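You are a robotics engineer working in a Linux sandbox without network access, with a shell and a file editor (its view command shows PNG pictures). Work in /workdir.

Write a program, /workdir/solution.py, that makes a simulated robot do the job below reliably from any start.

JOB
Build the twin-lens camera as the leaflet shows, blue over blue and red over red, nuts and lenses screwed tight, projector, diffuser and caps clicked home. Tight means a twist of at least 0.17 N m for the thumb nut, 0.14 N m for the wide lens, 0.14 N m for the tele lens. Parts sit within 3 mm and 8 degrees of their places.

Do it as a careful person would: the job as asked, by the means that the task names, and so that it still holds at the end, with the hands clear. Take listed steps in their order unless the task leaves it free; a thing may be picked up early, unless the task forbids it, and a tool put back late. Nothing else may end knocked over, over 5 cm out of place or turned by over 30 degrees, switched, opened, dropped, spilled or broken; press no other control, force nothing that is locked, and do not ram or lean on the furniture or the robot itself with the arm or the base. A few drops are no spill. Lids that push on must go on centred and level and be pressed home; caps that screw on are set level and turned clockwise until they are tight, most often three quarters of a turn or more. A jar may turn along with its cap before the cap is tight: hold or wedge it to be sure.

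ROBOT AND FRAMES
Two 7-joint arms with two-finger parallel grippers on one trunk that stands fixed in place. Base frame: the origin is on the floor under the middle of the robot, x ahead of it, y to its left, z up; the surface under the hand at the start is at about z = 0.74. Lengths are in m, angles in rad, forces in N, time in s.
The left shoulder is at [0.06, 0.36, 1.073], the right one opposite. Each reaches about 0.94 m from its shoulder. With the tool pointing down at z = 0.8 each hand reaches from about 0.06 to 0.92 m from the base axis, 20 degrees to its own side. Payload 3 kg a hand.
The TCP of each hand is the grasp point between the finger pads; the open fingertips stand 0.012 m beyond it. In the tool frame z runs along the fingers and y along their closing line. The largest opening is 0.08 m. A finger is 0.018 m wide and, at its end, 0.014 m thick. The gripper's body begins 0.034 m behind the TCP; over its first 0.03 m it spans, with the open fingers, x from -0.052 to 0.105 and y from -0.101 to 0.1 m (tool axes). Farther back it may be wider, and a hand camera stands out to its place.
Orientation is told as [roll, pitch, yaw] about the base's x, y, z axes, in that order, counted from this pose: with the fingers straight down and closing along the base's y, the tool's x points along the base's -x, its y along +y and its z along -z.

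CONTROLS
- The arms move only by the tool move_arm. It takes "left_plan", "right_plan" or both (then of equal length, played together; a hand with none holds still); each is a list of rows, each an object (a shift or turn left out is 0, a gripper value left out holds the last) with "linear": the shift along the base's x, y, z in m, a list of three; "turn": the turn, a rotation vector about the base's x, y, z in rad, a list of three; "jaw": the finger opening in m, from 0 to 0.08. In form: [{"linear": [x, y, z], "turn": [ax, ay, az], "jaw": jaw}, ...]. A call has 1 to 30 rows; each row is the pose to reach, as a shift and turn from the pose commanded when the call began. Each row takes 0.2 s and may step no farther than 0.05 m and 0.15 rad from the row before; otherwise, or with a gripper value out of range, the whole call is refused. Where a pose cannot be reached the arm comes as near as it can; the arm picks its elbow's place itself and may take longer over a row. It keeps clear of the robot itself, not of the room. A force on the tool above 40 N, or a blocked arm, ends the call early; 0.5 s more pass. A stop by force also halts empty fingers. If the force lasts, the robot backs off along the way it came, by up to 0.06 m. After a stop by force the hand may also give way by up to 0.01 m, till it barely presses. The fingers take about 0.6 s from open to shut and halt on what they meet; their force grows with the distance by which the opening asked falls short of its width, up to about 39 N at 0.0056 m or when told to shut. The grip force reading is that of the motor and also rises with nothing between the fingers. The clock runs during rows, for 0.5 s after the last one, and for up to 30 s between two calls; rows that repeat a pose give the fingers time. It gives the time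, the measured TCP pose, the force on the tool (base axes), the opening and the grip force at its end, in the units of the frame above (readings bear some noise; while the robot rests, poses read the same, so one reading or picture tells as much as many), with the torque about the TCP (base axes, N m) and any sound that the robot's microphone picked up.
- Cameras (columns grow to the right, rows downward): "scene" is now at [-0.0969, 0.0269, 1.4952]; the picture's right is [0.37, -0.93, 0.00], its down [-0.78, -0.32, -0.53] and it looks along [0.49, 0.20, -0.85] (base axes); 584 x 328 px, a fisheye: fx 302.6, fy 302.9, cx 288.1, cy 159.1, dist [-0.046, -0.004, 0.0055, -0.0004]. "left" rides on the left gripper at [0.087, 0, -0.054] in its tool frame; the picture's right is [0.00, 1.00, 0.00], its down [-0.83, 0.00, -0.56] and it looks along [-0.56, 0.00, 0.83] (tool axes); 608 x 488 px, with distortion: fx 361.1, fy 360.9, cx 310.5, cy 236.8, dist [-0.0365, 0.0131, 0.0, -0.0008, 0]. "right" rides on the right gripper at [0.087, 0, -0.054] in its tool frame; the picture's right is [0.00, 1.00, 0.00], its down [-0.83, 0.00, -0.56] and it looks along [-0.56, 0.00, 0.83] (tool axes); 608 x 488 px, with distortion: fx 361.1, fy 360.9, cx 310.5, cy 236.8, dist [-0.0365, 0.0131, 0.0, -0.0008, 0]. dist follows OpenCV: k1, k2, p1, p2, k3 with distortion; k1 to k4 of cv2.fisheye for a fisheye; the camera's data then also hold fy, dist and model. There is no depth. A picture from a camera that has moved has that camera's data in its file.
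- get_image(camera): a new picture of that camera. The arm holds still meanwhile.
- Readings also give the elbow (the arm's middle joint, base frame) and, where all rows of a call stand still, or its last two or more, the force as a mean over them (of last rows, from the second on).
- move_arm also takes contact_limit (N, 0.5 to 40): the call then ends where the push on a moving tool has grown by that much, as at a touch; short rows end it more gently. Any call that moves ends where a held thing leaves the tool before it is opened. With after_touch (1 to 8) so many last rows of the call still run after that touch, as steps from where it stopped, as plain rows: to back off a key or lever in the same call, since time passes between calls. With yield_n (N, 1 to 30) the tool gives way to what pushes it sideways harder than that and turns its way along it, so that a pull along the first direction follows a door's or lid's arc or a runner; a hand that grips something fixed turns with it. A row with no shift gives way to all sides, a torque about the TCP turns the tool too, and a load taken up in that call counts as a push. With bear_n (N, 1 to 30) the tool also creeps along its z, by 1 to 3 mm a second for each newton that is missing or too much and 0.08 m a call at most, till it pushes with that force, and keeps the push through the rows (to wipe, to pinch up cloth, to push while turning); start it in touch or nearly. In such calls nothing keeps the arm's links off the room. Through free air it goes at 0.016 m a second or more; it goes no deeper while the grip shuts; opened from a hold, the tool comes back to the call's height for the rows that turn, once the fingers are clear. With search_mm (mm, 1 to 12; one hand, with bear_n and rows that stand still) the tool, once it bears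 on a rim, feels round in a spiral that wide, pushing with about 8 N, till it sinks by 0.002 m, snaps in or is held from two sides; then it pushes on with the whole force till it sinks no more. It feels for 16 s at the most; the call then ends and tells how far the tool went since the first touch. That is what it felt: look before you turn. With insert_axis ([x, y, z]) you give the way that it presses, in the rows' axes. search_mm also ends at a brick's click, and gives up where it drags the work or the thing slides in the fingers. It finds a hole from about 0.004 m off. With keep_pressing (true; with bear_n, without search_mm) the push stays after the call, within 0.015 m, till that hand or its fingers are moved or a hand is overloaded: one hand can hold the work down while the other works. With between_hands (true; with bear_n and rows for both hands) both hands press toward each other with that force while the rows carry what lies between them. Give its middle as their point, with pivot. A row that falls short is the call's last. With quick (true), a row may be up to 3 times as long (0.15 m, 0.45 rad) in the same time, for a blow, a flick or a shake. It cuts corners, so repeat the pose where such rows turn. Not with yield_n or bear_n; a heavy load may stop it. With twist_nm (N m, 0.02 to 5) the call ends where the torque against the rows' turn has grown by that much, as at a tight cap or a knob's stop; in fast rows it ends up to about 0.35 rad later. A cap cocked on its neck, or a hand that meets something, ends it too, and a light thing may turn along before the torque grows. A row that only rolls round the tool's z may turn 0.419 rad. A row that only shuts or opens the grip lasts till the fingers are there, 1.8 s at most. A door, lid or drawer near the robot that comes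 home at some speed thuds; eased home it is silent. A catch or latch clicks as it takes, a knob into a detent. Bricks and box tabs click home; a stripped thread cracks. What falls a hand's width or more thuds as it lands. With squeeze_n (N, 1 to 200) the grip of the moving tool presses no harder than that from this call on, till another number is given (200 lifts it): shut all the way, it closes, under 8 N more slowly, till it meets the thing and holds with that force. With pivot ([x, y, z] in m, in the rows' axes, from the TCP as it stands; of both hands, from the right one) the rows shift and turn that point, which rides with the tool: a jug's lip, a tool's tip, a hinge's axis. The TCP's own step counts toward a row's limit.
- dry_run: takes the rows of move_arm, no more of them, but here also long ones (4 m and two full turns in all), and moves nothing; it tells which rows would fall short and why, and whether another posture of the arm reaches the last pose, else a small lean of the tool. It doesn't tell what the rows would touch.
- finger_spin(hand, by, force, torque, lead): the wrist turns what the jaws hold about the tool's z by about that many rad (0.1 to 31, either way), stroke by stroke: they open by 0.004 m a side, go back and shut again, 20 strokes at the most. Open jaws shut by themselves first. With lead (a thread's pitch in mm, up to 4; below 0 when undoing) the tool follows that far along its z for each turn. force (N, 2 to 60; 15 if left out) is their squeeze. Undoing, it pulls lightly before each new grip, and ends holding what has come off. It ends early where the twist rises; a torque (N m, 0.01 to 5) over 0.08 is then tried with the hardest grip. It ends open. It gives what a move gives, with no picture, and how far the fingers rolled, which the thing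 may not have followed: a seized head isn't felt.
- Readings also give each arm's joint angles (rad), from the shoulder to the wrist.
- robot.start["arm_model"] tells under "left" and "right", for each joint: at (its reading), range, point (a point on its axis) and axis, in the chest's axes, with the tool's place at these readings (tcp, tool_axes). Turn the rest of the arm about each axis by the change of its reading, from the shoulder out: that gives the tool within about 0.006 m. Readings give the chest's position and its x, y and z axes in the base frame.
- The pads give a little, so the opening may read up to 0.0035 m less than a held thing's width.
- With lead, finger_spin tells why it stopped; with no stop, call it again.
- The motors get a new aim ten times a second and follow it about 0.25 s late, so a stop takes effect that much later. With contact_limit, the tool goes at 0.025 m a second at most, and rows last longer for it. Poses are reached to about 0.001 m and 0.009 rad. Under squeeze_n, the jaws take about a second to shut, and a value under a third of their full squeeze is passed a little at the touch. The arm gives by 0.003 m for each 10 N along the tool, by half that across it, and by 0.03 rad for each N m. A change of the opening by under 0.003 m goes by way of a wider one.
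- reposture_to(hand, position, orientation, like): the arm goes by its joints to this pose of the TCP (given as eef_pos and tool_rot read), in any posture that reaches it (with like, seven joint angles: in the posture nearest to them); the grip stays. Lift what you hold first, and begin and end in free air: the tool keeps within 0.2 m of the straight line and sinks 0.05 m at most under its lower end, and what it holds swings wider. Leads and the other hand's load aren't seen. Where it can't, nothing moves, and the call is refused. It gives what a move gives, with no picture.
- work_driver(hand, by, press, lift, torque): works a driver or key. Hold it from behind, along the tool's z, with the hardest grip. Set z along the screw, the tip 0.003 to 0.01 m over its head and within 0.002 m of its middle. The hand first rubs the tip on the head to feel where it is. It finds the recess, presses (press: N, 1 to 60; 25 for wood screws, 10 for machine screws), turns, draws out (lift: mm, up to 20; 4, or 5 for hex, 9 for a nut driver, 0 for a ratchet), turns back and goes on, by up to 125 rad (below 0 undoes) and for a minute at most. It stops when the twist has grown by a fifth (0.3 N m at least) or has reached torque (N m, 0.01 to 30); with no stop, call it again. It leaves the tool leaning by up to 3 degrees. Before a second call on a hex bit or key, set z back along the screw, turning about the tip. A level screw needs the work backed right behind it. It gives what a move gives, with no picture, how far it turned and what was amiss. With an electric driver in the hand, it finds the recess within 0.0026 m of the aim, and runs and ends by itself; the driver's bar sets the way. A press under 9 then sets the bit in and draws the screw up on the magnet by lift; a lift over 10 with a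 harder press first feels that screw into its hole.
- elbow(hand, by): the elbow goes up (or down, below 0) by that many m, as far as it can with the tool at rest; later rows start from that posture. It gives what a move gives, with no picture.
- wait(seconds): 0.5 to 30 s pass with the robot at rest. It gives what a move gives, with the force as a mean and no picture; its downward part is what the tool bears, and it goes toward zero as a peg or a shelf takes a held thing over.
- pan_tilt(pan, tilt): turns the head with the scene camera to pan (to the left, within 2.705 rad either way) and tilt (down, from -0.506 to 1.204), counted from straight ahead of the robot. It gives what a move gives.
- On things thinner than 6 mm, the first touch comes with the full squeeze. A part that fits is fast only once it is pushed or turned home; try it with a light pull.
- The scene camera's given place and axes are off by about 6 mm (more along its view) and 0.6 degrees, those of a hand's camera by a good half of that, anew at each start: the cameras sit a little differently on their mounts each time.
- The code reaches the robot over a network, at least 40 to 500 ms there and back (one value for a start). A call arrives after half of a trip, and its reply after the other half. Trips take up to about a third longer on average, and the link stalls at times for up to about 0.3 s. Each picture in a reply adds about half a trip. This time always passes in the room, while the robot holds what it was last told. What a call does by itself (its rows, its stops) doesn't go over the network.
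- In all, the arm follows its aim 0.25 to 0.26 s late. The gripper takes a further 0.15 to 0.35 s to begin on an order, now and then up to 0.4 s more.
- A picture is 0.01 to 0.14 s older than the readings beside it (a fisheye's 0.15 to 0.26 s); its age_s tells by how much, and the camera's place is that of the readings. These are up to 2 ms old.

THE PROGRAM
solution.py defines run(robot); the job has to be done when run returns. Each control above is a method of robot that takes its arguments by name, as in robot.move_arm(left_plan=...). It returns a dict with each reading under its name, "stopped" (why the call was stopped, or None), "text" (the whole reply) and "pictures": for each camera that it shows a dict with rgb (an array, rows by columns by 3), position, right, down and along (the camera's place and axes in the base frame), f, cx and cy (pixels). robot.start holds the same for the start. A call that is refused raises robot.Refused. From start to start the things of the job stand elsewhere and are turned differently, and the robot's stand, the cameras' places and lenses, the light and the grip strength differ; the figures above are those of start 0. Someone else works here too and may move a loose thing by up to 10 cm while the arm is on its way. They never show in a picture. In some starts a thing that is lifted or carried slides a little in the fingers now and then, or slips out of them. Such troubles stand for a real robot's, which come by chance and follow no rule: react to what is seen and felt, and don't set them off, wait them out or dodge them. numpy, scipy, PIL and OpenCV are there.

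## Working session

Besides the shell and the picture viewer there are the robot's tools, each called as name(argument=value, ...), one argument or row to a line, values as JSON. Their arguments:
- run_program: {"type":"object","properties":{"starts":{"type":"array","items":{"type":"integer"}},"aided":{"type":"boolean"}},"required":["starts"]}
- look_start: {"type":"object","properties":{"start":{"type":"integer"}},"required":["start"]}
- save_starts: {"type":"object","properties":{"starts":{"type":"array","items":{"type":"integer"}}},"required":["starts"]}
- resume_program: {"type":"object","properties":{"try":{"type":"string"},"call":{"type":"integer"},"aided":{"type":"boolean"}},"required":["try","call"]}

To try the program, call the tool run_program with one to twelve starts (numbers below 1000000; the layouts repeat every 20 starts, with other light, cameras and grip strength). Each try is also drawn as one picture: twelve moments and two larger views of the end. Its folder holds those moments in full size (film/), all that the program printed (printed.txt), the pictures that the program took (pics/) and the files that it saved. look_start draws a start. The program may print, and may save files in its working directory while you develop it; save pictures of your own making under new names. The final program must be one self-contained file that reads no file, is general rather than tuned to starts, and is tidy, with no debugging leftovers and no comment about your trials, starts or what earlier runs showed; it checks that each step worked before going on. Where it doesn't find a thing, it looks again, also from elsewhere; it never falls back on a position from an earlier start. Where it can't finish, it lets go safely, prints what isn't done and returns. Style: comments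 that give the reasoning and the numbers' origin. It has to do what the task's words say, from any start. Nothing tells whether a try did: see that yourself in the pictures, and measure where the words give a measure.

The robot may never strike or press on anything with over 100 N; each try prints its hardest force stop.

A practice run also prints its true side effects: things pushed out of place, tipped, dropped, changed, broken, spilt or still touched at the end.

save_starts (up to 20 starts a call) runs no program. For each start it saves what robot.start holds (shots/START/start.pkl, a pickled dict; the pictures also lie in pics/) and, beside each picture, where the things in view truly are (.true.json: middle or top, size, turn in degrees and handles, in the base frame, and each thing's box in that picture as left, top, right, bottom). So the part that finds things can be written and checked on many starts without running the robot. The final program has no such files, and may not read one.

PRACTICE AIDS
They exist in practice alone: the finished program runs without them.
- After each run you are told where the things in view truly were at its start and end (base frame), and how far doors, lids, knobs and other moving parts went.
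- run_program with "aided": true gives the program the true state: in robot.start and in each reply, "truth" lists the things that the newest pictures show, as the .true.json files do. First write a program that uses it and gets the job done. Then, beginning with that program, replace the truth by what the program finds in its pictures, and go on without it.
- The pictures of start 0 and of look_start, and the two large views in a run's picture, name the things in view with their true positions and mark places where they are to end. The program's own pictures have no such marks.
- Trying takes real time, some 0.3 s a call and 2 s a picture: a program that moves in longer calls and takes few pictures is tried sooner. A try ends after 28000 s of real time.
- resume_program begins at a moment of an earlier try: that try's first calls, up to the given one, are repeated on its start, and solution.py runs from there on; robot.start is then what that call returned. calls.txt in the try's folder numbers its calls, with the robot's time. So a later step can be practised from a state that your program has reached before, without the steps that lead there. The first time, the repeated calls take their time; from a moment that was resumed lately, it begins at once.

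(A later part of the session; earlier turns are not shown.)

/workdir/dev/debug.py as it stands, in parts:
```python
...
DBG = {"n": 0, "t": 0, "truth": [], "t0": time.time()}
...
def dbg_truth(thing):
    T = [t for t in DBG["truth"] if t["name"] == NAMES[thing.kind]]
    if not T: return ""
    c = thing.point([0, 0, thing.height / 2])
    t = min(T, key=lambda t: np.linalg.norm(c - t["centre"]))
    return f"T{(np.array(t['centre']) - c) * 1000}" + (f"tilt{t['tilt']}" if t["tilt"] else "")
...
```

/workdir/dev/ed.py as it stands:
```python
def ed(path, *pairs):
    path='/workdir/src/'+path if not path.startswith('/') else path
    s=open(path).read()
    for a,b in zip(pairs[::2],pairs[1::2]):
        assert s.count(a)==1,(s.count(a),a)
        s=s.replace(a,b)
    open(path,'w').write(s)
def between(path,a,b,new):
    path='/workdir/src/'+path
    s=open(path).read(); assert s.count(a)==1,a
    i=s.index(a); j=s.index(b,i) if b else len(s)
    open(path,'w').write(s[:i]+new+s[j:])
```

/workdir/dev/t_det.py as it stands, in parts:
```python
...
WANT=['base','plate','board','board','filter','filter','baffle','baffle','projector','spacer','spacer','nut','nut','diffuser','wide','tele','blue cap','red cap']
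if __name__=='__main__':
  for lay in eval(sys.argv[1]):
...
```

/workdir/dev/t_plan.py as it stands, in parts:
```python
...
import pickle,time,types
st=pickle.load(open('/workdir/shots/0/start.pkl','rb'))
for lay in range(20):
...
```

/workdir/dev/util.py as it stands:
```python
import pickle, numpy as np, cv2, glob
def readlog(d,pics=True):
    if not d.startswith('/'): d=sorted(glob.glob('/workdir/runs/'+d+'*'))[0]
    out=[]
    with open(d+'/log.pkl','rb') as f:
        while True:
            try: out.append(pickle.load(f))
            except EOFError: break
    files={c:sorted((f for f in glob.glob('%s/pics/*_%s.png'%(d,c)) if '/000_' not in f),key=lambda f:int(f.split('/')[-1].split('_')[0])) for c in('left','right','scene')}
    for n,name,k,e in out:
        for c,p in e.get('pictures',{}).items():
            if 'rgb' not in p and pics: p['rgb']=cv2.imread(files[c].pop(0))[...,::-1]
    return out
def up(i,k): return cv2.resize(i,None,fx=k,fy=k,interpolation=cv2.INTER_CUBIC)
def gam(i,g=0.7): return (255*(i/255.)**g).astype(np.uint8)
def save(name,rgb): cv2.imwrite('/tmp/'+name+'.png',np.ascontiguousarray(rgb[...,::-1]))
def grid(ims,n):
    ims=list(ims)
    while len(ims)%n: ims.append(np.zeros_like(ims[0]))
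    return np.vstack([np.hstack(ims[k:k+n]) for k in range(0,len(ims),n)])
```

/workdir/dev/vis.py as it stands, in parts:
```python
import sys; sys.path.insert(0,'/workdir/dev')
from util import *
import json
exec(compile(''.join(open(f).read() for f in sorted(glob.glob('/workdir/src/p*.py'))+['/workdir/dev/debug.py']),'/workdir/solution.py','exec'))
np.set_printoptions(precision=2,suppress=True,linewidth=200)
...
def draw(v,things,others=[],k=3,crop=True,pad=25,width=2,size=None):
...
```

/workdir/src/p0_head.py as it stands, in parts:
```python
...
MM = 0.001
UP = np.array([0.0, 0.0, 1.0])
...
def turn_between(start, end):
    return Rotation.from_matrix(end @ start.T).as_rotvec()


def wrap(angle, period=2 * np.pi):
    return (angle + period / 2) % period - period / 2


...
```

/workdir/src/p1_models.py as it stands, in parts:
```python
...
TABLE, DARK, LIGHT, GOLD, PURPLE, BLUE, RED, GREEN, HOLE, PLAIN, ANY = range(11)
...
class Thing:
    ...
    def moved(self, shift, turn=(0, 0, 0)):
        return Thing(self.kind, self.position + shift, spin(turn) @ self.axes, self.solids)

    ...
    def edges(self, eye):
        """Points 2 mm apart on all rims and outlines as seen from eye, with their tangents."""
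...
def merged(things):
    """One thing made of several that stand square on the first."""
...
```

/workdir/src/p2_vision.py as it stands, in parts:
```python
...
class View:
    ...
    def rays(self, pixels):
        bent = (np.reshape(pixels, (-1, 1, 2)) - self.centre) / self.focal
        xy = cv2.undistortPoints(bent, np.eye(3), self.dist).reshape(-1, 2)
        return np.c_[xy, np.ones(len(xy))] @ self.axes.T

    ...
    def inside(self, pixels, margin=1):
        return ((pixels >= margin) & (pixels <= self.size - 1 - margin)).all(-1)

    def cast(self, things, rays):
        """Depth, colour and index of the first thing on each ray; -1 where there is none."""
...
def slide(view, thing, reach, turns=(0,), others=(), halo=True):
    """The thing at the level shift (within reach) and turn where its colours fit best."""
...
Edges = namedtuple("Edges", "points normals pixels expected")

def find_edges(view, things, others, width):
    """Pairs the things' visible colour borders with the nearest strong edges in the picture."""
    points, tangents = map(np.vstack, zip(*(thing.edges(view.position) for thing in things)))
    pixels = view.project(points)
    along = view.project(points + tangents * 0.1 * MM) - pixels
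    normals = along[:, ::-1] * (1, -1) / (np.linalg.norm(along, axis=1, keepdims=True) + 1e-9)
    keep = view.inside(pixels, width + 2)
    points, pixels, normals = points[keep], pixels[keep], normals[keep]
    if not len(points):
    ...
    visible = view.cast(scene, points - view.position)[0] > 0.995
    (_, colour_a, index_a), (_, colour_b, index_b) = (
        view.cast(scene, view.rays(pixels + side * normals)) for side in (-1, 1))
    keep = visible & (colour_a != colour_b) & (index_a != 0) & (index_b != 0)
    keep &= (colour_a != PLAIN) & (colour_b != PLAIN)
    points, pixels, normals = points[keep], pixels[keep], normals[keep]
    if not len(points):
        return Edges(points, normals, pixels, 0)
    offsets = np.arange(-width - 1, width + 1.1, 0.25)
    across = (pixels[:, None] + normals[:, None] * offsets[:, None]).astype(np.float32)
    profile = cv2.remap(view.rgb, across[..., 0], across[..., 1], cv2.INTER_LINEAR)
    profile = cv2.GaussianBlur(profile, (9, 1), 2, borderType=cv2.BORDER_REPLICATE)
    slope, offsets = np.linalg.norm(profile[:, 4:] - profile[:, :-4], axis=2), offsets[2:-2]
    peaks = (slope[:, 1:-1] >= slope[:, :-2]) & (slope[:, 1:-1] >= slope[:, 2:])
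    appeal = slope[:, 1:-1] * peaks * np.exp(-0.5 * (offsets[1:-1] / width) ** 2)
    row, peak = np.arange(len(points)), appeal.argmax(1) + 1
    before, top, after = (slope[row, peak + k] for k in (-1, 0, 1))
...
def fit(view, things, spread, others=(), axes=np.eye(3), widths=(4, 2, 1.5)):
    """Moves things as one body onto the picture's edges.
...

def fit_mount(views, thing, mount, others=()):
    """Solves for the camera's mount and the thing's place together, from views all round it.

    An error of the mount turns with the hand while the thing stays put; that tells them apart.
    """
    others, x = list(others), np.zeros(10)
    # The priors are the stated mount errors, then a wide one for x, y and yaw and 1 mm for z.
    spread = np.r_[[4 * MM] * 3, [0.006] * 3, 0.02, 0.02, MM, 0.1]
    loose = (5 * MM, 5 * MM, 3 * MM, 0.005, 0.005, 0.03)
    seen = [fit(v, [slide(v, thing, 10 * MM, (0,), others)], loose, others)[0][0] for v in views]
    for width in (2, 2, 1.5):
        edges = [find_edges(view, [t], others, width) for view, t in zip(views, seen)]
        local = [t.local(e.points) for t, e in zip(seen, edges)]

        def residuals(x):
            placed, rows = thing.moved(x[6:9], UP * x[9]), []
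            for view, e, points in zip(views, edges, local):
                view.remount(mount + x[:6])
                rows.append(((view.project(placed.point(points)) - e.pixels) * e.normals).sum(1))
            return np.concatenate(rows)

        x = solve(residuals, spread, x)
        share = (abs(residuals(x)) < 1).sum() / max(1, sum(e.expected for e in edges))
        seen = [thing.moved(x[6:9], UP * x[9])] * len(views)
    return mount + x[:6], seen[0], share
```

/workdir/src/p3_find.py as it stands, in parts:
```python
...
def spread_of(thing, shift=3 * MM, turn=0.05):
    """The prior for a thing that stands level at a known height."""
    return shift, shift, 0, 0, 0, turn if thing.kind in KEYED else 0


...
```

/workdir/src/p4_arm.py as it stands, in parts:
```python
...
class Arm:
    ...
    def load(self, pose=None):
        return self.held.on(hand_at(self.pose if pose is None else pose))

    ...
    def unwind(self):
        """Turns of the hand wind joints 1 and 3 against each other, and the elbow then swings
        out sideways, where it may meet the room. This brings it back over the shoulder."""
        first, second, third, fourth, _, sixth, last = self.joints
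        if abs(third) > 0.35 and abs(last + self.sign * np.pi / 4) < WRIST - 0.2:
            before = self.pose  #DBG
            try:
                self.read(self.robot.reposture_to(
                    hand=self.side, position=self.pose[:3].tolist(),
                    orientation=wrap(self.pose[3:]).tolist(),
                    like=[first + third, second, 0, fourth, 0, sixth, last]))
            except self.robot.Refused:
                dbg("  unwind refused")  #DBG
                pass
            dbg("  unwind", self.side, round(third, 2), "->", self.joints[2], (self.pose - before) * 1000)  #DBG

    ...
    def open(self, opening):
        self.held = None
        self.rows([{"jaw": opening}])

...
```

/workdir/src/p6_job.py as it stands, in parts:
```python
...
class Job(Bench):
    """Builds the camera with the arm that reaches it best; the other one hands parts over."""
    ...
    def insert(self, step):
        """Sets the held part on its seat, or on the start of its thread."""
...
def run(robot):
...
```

View /tmp/a.png

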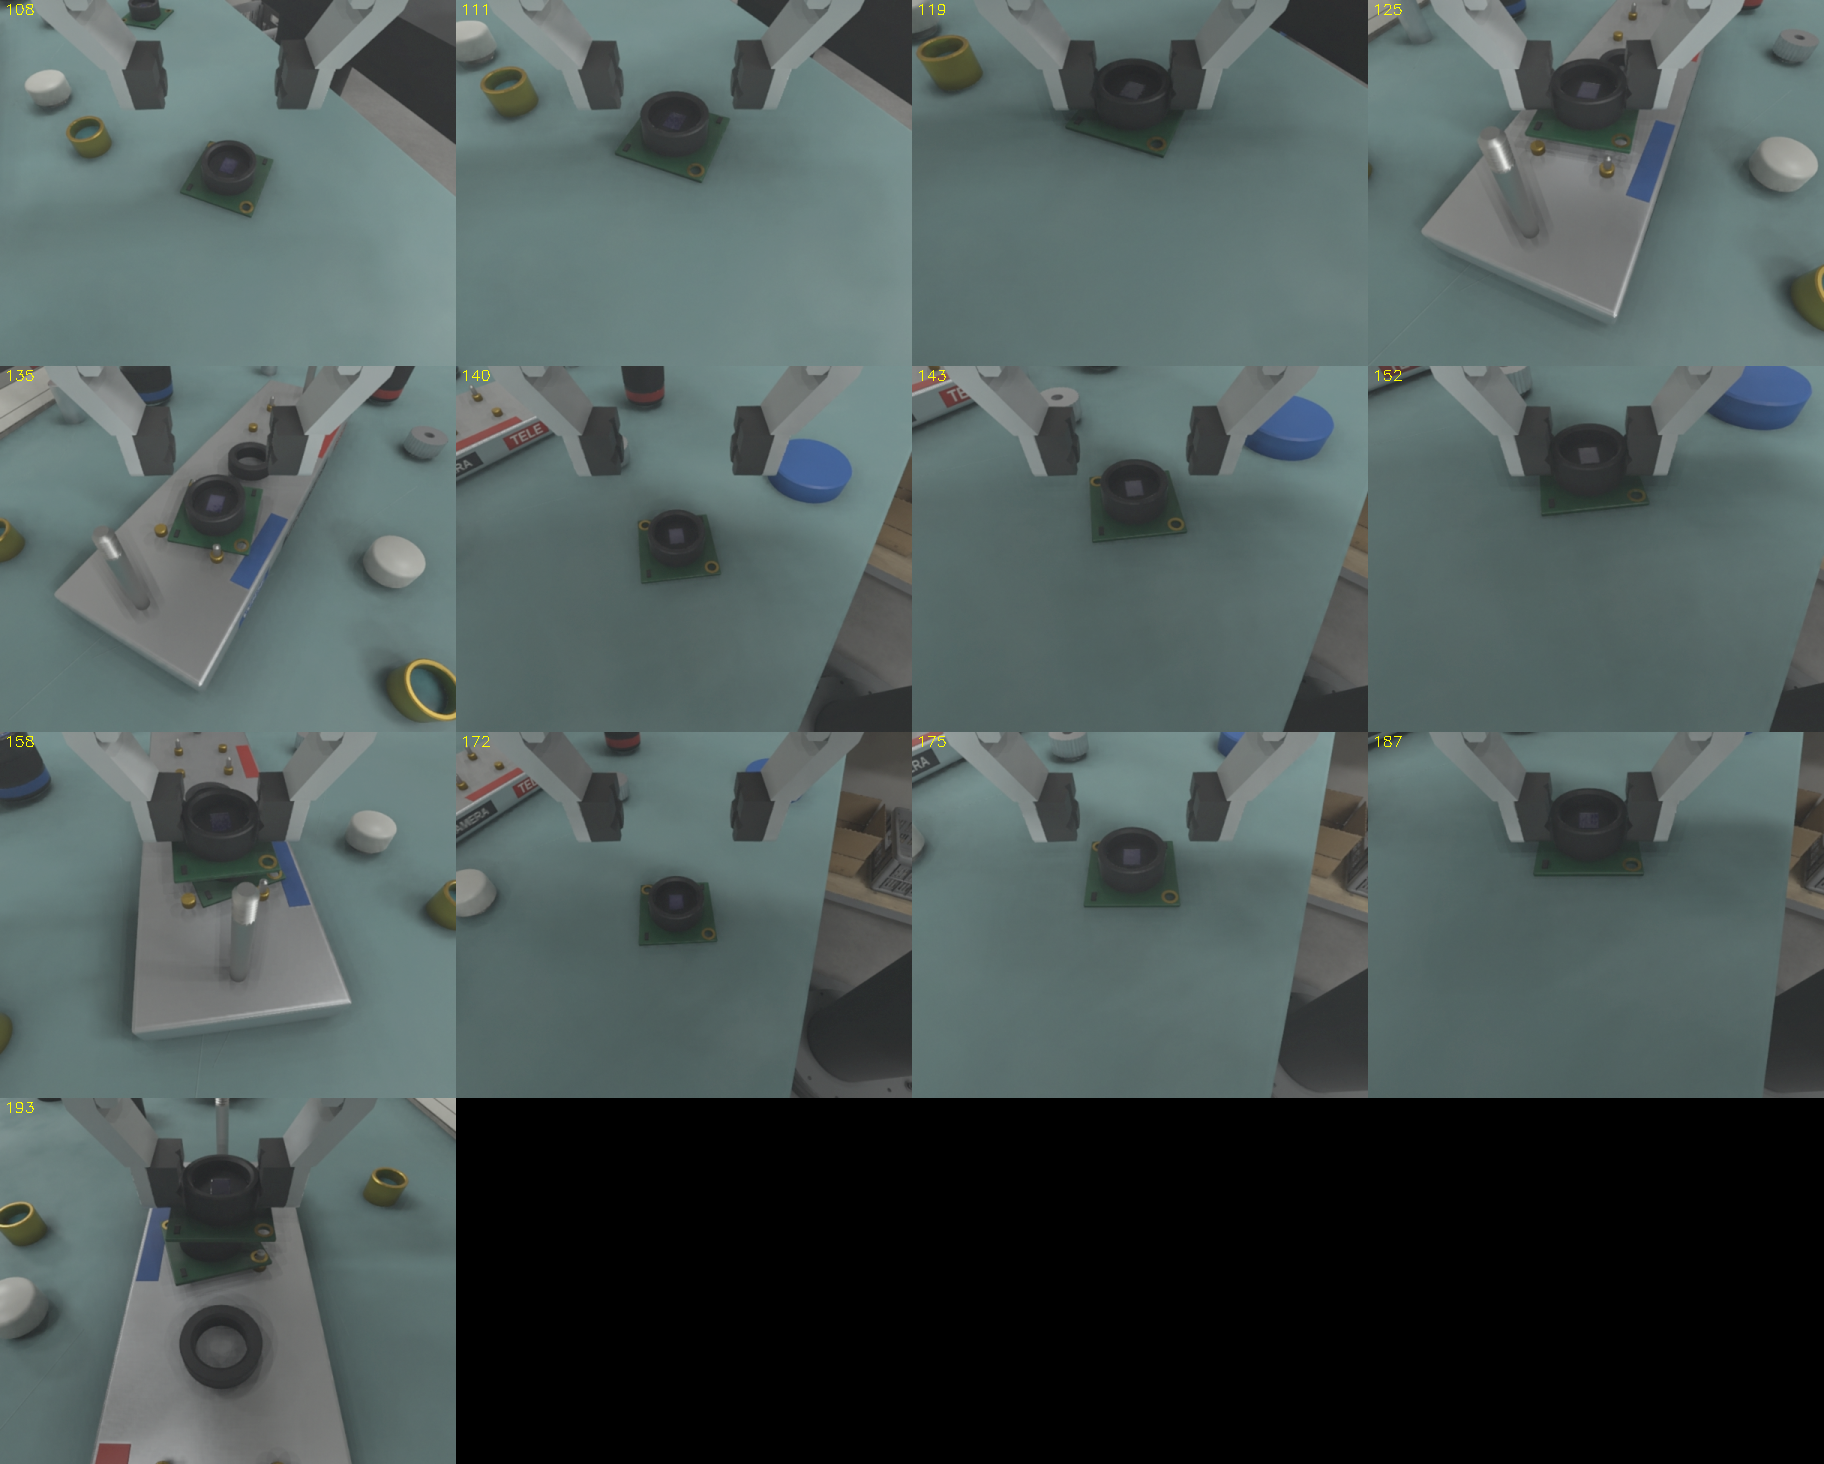

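```bash
cd /workdir/dev && cat > replay.py <<'EOF'
"""replay(run, upto): runs the current src against a log; returns the Job as it is at call `upto`"""
import sys; sys.path.insert(0,'/workdir/dev')
from vis import *
class Halt(BaseException): pass
class Fake:
    class Refused(Exception): pass
    def __init__(s,run,upto):
        d=sorted(glob.glob('/workdir/runs/'+run+'*'))[0]
        s.L=readlog(run); s.start=pickle.load(open(d+'/start.pkl','rb')); s.k=0; s.upto=upto
    def __getattr__(s,name):
        def f(**k):
            if s.k>=min(s.upto,len(s.L)): raise Halt()
            n,nm,kk,e=s.L[s.k]
            if nm!=name:
                if name=='reposture_to': raise s.Refused()
                print('DIVERGED at',n,nm,name); raise Halt()
            s.k+=1; return e
        return f
def replay(run,upto=10**9,quiet=False):
    import vis
    DBG.update(replay=True,keep=True,n=0)
    jobs=[]; init=Job.__init__
    def spy(self,robot): jobs.append(self); init(self,robot)
    Job.__init__=spy
    try: vis.run(Fake(run,upto))
    except Halt: pass
    Job.__init__=init
    return jobs[0]
if __name__=='__main__':
    replay(sys.argv[1],int(sys.argv[2]) if len(sys.argv)>2 else 10**9)
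EOF
cat > /tmp/t.py <<'EOF'
import sys; sys.path.insert(0,'/workdir/dev')
from replay import *
import vis
keep={}
ol=vis.locate
def loc(view,thing,reach,others=(),swing=0.1):
    r=ol(view,thing,reach,others,swing); keep[(getattr(view,'n',0),thing.kind)]=(thing,r,list(others)); return r
vis.locate=loc
j=replay('018',136)
ims=[]
for n in (125,135):
    v=DBG['views'][n]; t,(f,s),o=keep[(n,'base')]
    ims.append(np.hstack([draw(v,[t],o,k=2,crop=False),draw(v,[f],o,k=2,crop=False)])[:900])
    s=slide(v,t,8*MM,(0,),o); print((s.position-t.position)*1000, fit(v,[t],spread_of(t),o)[1],fit(v,[f],spread_of(t),o)[1],(fit(v,[t],spread_of(t),o)[0][0].position-t.position)*1000)
save('a',ims[0])
print(DBG['truth'][:2])
EOF
time python /tmp/t.py | cut -c1-250 | tail -20
```

```text
[103 139s]   stock baffle [408.66 477.2  740.74] 0 [0.91, 0.91]
[103 139s]   wrong [(0.79, 'diffuser'), (0.86, 'diffuser'), (0.9, 'diffuser'), (0.79, 'nut'), (0.79, 'nut'), (0.84, 'diffuser'), (0.74, 'diffuser'), (0.8, 'nut'), (0.85, 'diffuser'), (0.89, 'diffuser'), (0.8, 'nut'), (0.86, 'diffuser'), (0.74, 'filte
 [736.   508.   740.74]]
[103 139s] == board -50
[105 166s]   unwind right -0.67 -> -0.276 [ 0.5  0.9  0.1  0.   0.  -2. ]
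[108 170s]   pick board [-0.56  0.95  0.  ] 0.91 T[ 0.49  0.1  -0.74]
[111 172s]   pick board [-0.18 -0.24  0.  ] 0.92 T[ 0.67  0.34 -0.74]
[119 179s]   held [-0.32 -0.01 16.76] 0.0258 0.9 T[ 0.56  0.56 -0.74]
[125 186s]   grip [ 0.25 -0.   -0.12] -0.3 0.39 0.51 T[-0.19  0.53 -0.94]
[125 186s]   work [-0.2  -2.33  0.  ] -0.0032 0.91
[125 186s]   host [-0.03 -0.07  0.  ] 0.0005 0.57
[129 190s]   aim T[-1.59  2.33  0.46] T[ 0.25  2.92 -0.89]
[130 191s]   touch 5.8 
[131 208s]   search -1.4 
[135 212s]   work [2.48 2.43 0.  ] -0.0414 0.86
[135 212s]   confirm board [-0.4   0.33  0.  ] -0.0099 0.2 0.57 T[-4.15 -4.56 -1.74]tilt7 T[-0.23 -0.51 -0.89]
board: the board is not in its place
[ 0.  -1.6  0. ] 0.7131367292225201 0.5698324022346368 [ 0.03 -0.01  0.  ]
[4.27 2.13 0.  ] 0.2627599243856333 0.7958412098298677 [0.72 0.42 0.  ]
[{'name': 'camera base', 'centre': [0.541, 0.202, 0.771], 'size': [0.226, 0.072, 0.063], 'yaw': -96.0, 'tilt': 0, 'foot_top_z': [0.74, 0.803]}, {'name': 'sensor board', 'centre': [0.542, 0.248, 0.768], 'size': [0.038, 0.038, 0.014], 'yaw': 99.0, 'til
real	0m33.963s
user	0m33.991s
sys	0m0.372s
```

View /tmp/a.png

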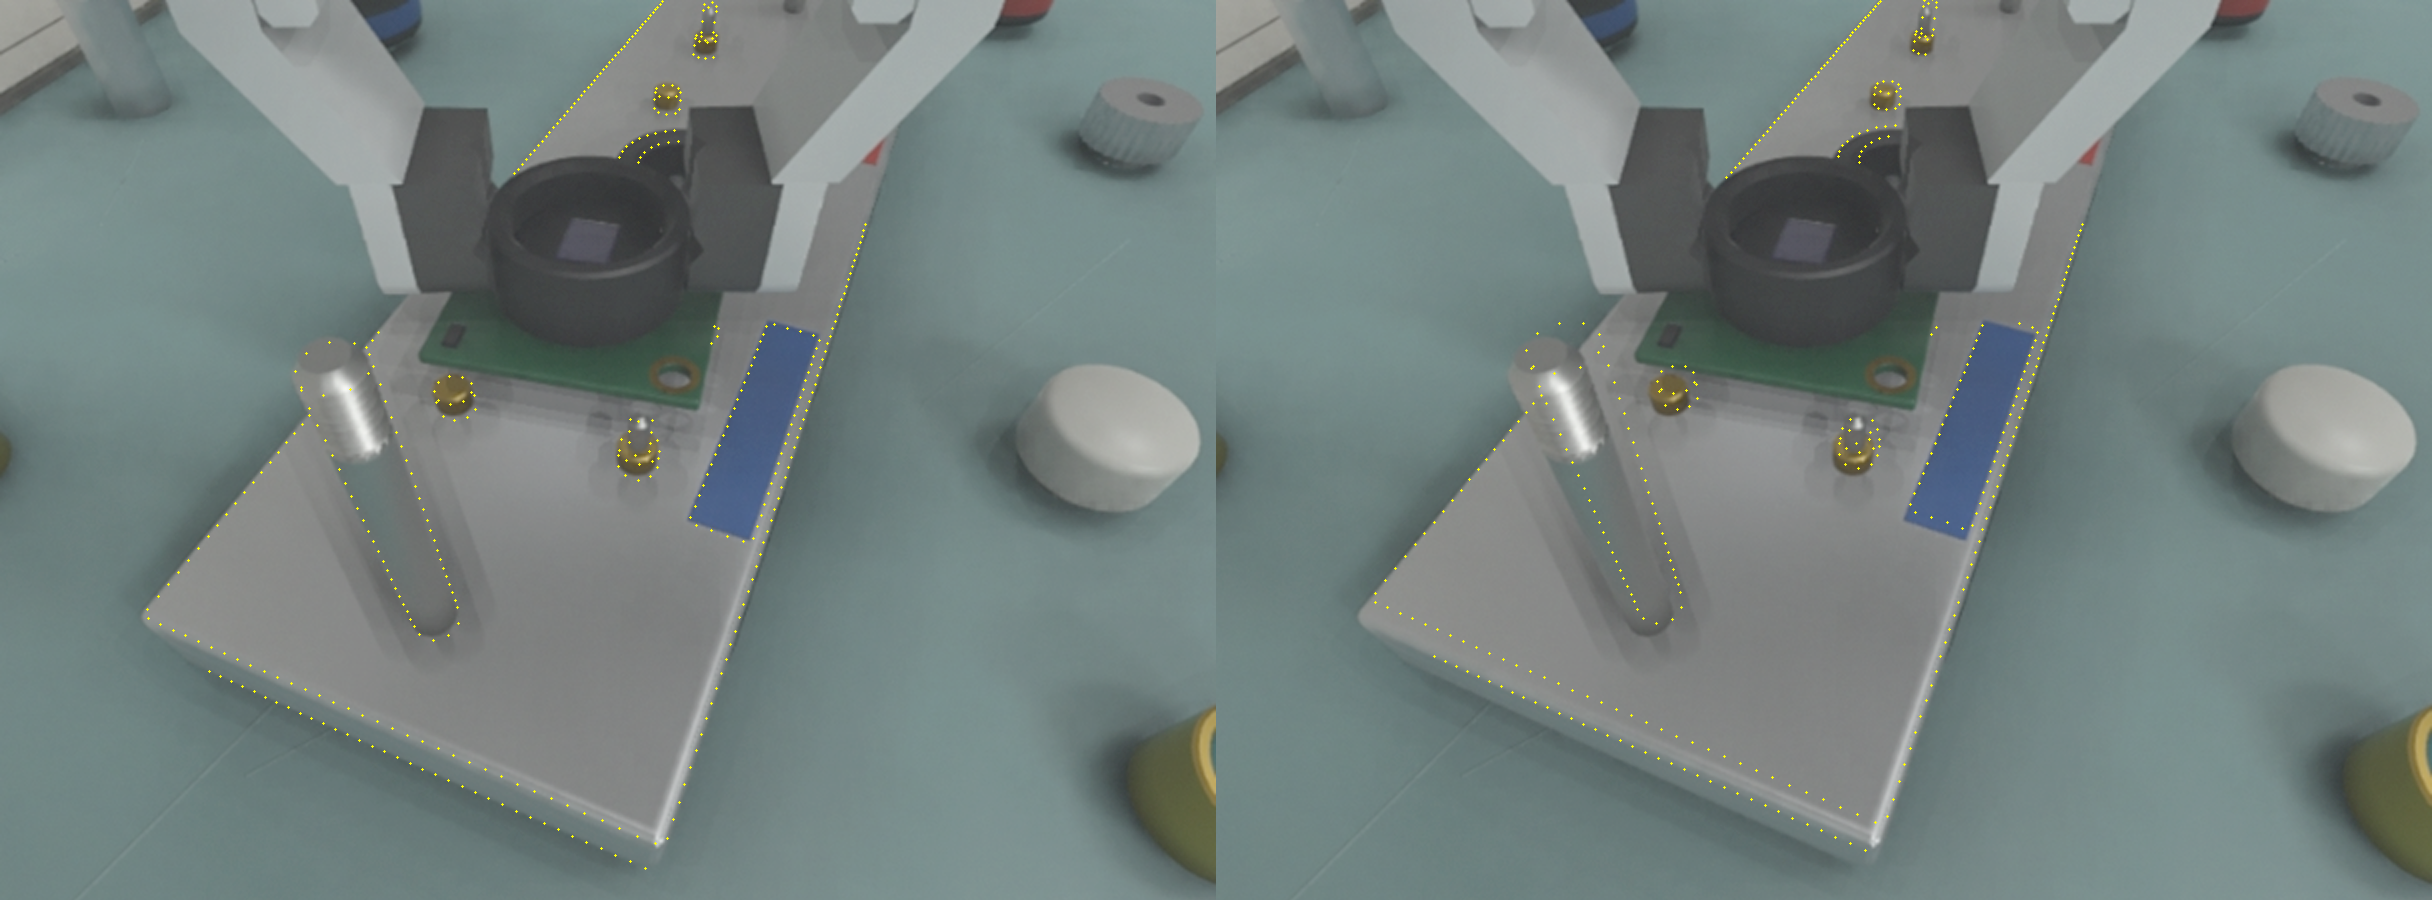

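```bash
cd /workdir/dev && cat > /tmp/e.py <<'EOF'
import sys; sys.path.insert(0,'/workdir/dev')
from ed import *
between('p2_vision.py','def find_edges(','    offsets = np.arange(-width - 1','''def borders(view, things, others, margin):
    """Points on the things' visible colour borders, with their pixels and normals."""
    points, tangents = map(np.vstack, zip(*(thing.edges(view.position) for thing in things)))
    pixels = view.project(points)
    along = view.project(points + tangents * 0.1 * MM) - pixels
    normals = along[:, ::-1] * (1, -1) / (np.linalg.norm(along, axis=1, keepdims=True) + 1e-9)
    keep = view.inside(pixels, margin)
    points, pixels, normals = points[keep], pixels[keep], normals[keep]
    if not len(points):
        return points, pixels, normals
    scene = [view.hand, *things, *others]
    # A point is hidden by anything more than 0.5% nearer the camera, or next to a finger.
    visible = view.cast(scene, points - view.position)[0] > 0.995
    (_, colour_a, index_a), (_, colour_b, index_b) = (
        view.cast(scene, view.rays(pixels + side * normals)) for side in (-1, 1))
    keep = visible & (colour_a != colour_b) & (index_a != 0) & (index_b != 0)
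    keep &= (colour_a != PLAIN) & (colour_b != PLAIN)
    return points[keep], pixels[keep], normals[keep]


def find_edges(view, things, others, width):
    """Pairs the things' borders with the nearest strong edges in the picture."""
    points, pixels, normals = borders(view, things, others, width + 2)
    if not len(points):
        return Edges(points, normals, pixels, 0)
''')
ed('p2_vision.py','def fit_mount(','''def rake(view, thing, spans, others, axes):
    """Tries every move within spans (three shifts, three turns along axes), 2.5 px apart, and
    gives the thing after the one that lays most of its borders on edges."""
    points, pixels, normals = borders(view, [thing], others, 2)
    if len(points) < 8:
        return thing
    few = slice(None, None, 1 + len(points) // 150)
    arms, pixels, normals = points[few] - thing.position, pixels[few], normals[few]

    def project(moves):
        turns = Rotation.from_rotvec(moves[:, 3:] @ axes.T).as_matrix().transpose(0, 2, 1)
        return view.project((thing.position + moves[:, :3] @ axes.T)[:, None] + arms @ turns)

    sweeps = np.percentile(abs(((project(np.diag(spans)) - pixels) * normals).sum(2)), 85, axis=1)
    shares = grid(*(np.arange(-n, n + 1) / max(n, 1) for n in np.minimum(sweeps // 2.5, 10)))
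    smooth = cv2.GaussianBlur(view.rgb, (0, 0), 1)
    across, down = (cv2.Sobel(smooth, -1, *order) / 8 for order in ((1, 0), (0, 1)))
    tensor = np.stack([across * across, 2 * across * down, down * down], -1).sum(2)
    weights, scores = normals[:, [0, 0, 1]] * normals[:, [0, 1, 1]], []
    for batch in np.array_split(shares, 1 + len(shares) // 2000):
        at = np.clip(np.rint(project(batch * spans)).astype(int), 0, view.size - 1)
        slope = np.sqrt(abs((tensor[at[..., 1], at[..., 0]] * weights).sum(2)))
        # A slope of 4 grey levels a pixel counts half; of equal moves the smaller wins.
        scores.append((slope / (slope + 4)).mean(1) - 0.01 * (batch ** 2).sum(1))
    move = shares[np.concatenate(scores).argmax()] * spans
    return thing.moved(axes @ move[:3], axes @ move[3:])


def pin_down(view, starts, spans, others=(), axes=np.eye(3)):
    """The best fit within spans of any of the starts, and the share of its edges that fit.

    A fit alone may lock on to a neighbouring edge once its start is 1.5 mm off.
    """
    starts = [starts[0]] + [rake(view, start, spans, others, axes) for start in starts]
    fits = [fit(view, [start], np.array(spans) / 3, others, axes, (3, 2, 1.5)) for start in starts]
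    (thing,), share = max(fits, key=lambda found: found[1])
    return thing, share


def fit_mount(''')
EOF
python /tmp/e.py
cat > /tmp/t.py <<'EOF'
import sys; sys.path.insert(0,'/workdir/dev')
from replay import *
import vis, time
keep={}
def cg(self,view):
    keep[view.n]=(self.builder.load(),list(self.work),DBG['truth'])
Job.check_grip=cg
j=replay('018',300)
pickle.dump(({n:(k,DBG['views'][n]) for n,k in keep.items()}),open('/tmp/keep.pkl','wb'))
EOF
sed -i "s/^exec(compile/__name__='vis'\nexec(compile/" vis.py; python /tmp/t.py | cut -c1-150 | tail -3
cat > /tmp/t2.py <<'EOF'
import sys; sys.path.insert(0,'/workdir/dev')
from vis import *
import time
K=pickle.load(open('/tmp/keep.pkl','rb')); ims=[]
rng=np.random.default_rng(0)
for n,((part,work,truth),v) in K.items():
    t0=time.time()
    f,s=pin_down(v,[part],(4*MM,0,4*MM,0,0.15,0.3),work,v.hand.axes)
    DBG['truth']=truth
    T=min([t for t in truth if t['name']=='sensor board'],key=lambda t:np.linalg.norm(f.position-t['centre']))
    print(n,(f.position-part.position)@v.hand.axes*1000,np.degrees(turn_between(part.axes,f.axes)@v.hand.axes),round(s,2),dbg_truth(f),round(np.degrees(wrap(f.yaw-np.radians(T['yaw']),np.pi/2)),1),round(time.time()-t0,2))
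    ims.append(draw(v,[f],work,k=3,size=600))
    w=merged(work)
    for k in range(4):
        t0=time.time()
        p=w.moved(np.r_[rng.uniform(-3,3,2)*MM,0],UP*rng.uniform(-.025,.025)) if k else w
        g,s=pin_down(v,[p],(4*MM,4*MM,0,0,0,0.03),[f])
        print('    base',(g.position)*1000,round(g.yaw,4),round(s,2),dbg_truth(g),round(time.time()-t0,2))
save('a',util.grid(ims,3))
EOF
python /tmp/t2.py
```

```text
Stopped: the board did not go in. Not done: board, board, filter, filter, baffle, baffle, projector, spacer, spacer, plate, nut, nut, diffuser, wide, 
[300 490s]   unwind left -0.37 -> -0.367 [-0.2 -0.5 -0.1  1.   0.   2. ]
[300 490s] real time 44 cpu 45
125 [ 0.11 -0.   -0.09] [-0.02  0.21 -9.11] 0.77 T[-0.18  0.45 -1.03] 0.3 0.12
    base [539.02 202.48 740.74] -1.6361 0.71 T[-0.02  0.52 -0.89] 0.13
    base [539.01 202.48 740.74] -1.6361 0.71 T[-0.01  0.52 -0.89] 0.14
    base [539.02 202.48 740.74] -1.6361 0.71 T[-0.02  0.52 -0.89] 0.13
    base [539.   202.48 740.74] -1.6362 0.71 T[-0.    0.52 -0.89] 0.13
158 [-0.22 -0.   -0.04] [-0.   -2.13 -0.01] 0.72 T[-0.27 -0.04 -0.87]tilt4 -1.0 0.11
    base [541.15 201.9  740.74] -1.6785 0.7 T[-0.15  0.1  -0.89] 0.14
    base [541.14 201.9  740.74] -1.6784 0.72 T[-0.14  0.1  -0.89] 0.14
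    base [541.14 201.93 740.74] -1.6783 0.71 T[-0.14  0.07 -0.89] 0.13
    base [541.14 201.91 740.74] -1.6784 0.72 T[-0.14  0.09 -0.89] 0.13
193 [ 0.44  0.   -0.22] [-0.    1.05  0.31] 0.58 T[-0.32 -0.8  -0.76]tilt1 -0.2 0.11
    base [541.34 202.37 740.74] -1.6744 0.78 T[-0.34 -0.37 -0.89] 0.1
    base [541.22 202.36 740.74] -1.6763 0.86 T[-0.22 -0.36 -0.89] 0.11
    base [541.35 202.37 740.74] -1.6743 0.78 T[-0.35 -0.37 -0.89] 0.11
    base [541.37 202.37 740.74] -1.6739 0.79 T[-0.37 -0.37 -0.89] 0.1
222 [-0.81 -0.    1.03] [ -0.16  -1.39 -12.94] 0.76 T[-1.26  0.82 -0.3 ] -0.3 0.11
    base [541.42 202.07 740.74] -1.6741 0.54 T[-0.42 -0.07 -0.89] 0.13
    base [541.42 202.08 740.74] -1.6742 0.53 T[-0.42 -0.08 -0.89] 0.13
    base [541.42 202.08 740.74] -1.6741 0.54 T[-0.42 -0.08 -0.89] 0.13
    base [541.42 202.07 740.74] -1.674 0.54 T[-0.42 -0.07 -0.89] 0.13
255 [-0.54  0.    0.48] [-0.   -0.46  0.93] 0.65 T[ 0.39 -0.34 -0.47] -0.8 0.1
    base [541.84 201.87 740.74] -1.6779 0.55 T[-0.84  0.13 -0.89] 0.11
    base [540.49 201.94 740.74] -1.6704 0.54 T[ 0.51  0.06 -0.89] 0.12
    base [541.94 201.8  740.74] -1.6767 0.56 T[-0.94  0.2  -0.89] 0.11
    base [541.95 201.78 740.74] -1.6764 0.57 T[-0.95  0.22 -0.89] 0.11
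287 [ 2.08 -0.   -1.41] [ 0.04  2.27 -6.11] 0.69 T[-0.28 -1.39 -2.24] 0.1 0.11
    base [541.08 202.36 740.74] -1.6799 0.78 T[-0.08 -0.36 -0.89] 0.13
    base [541.08 202.36 740.74] -1.68 0.78 T[-0.08 -0.36 -0.89] 0.13
    base [541.08 202.36 740.74] -1.68 0.78 T[-0.08 -0.36 -0.89] 0.13
    base [541.08 202.36 740.74] -1.68 0.78 T[-0.08 -0.36 -0.89] 0.13
```

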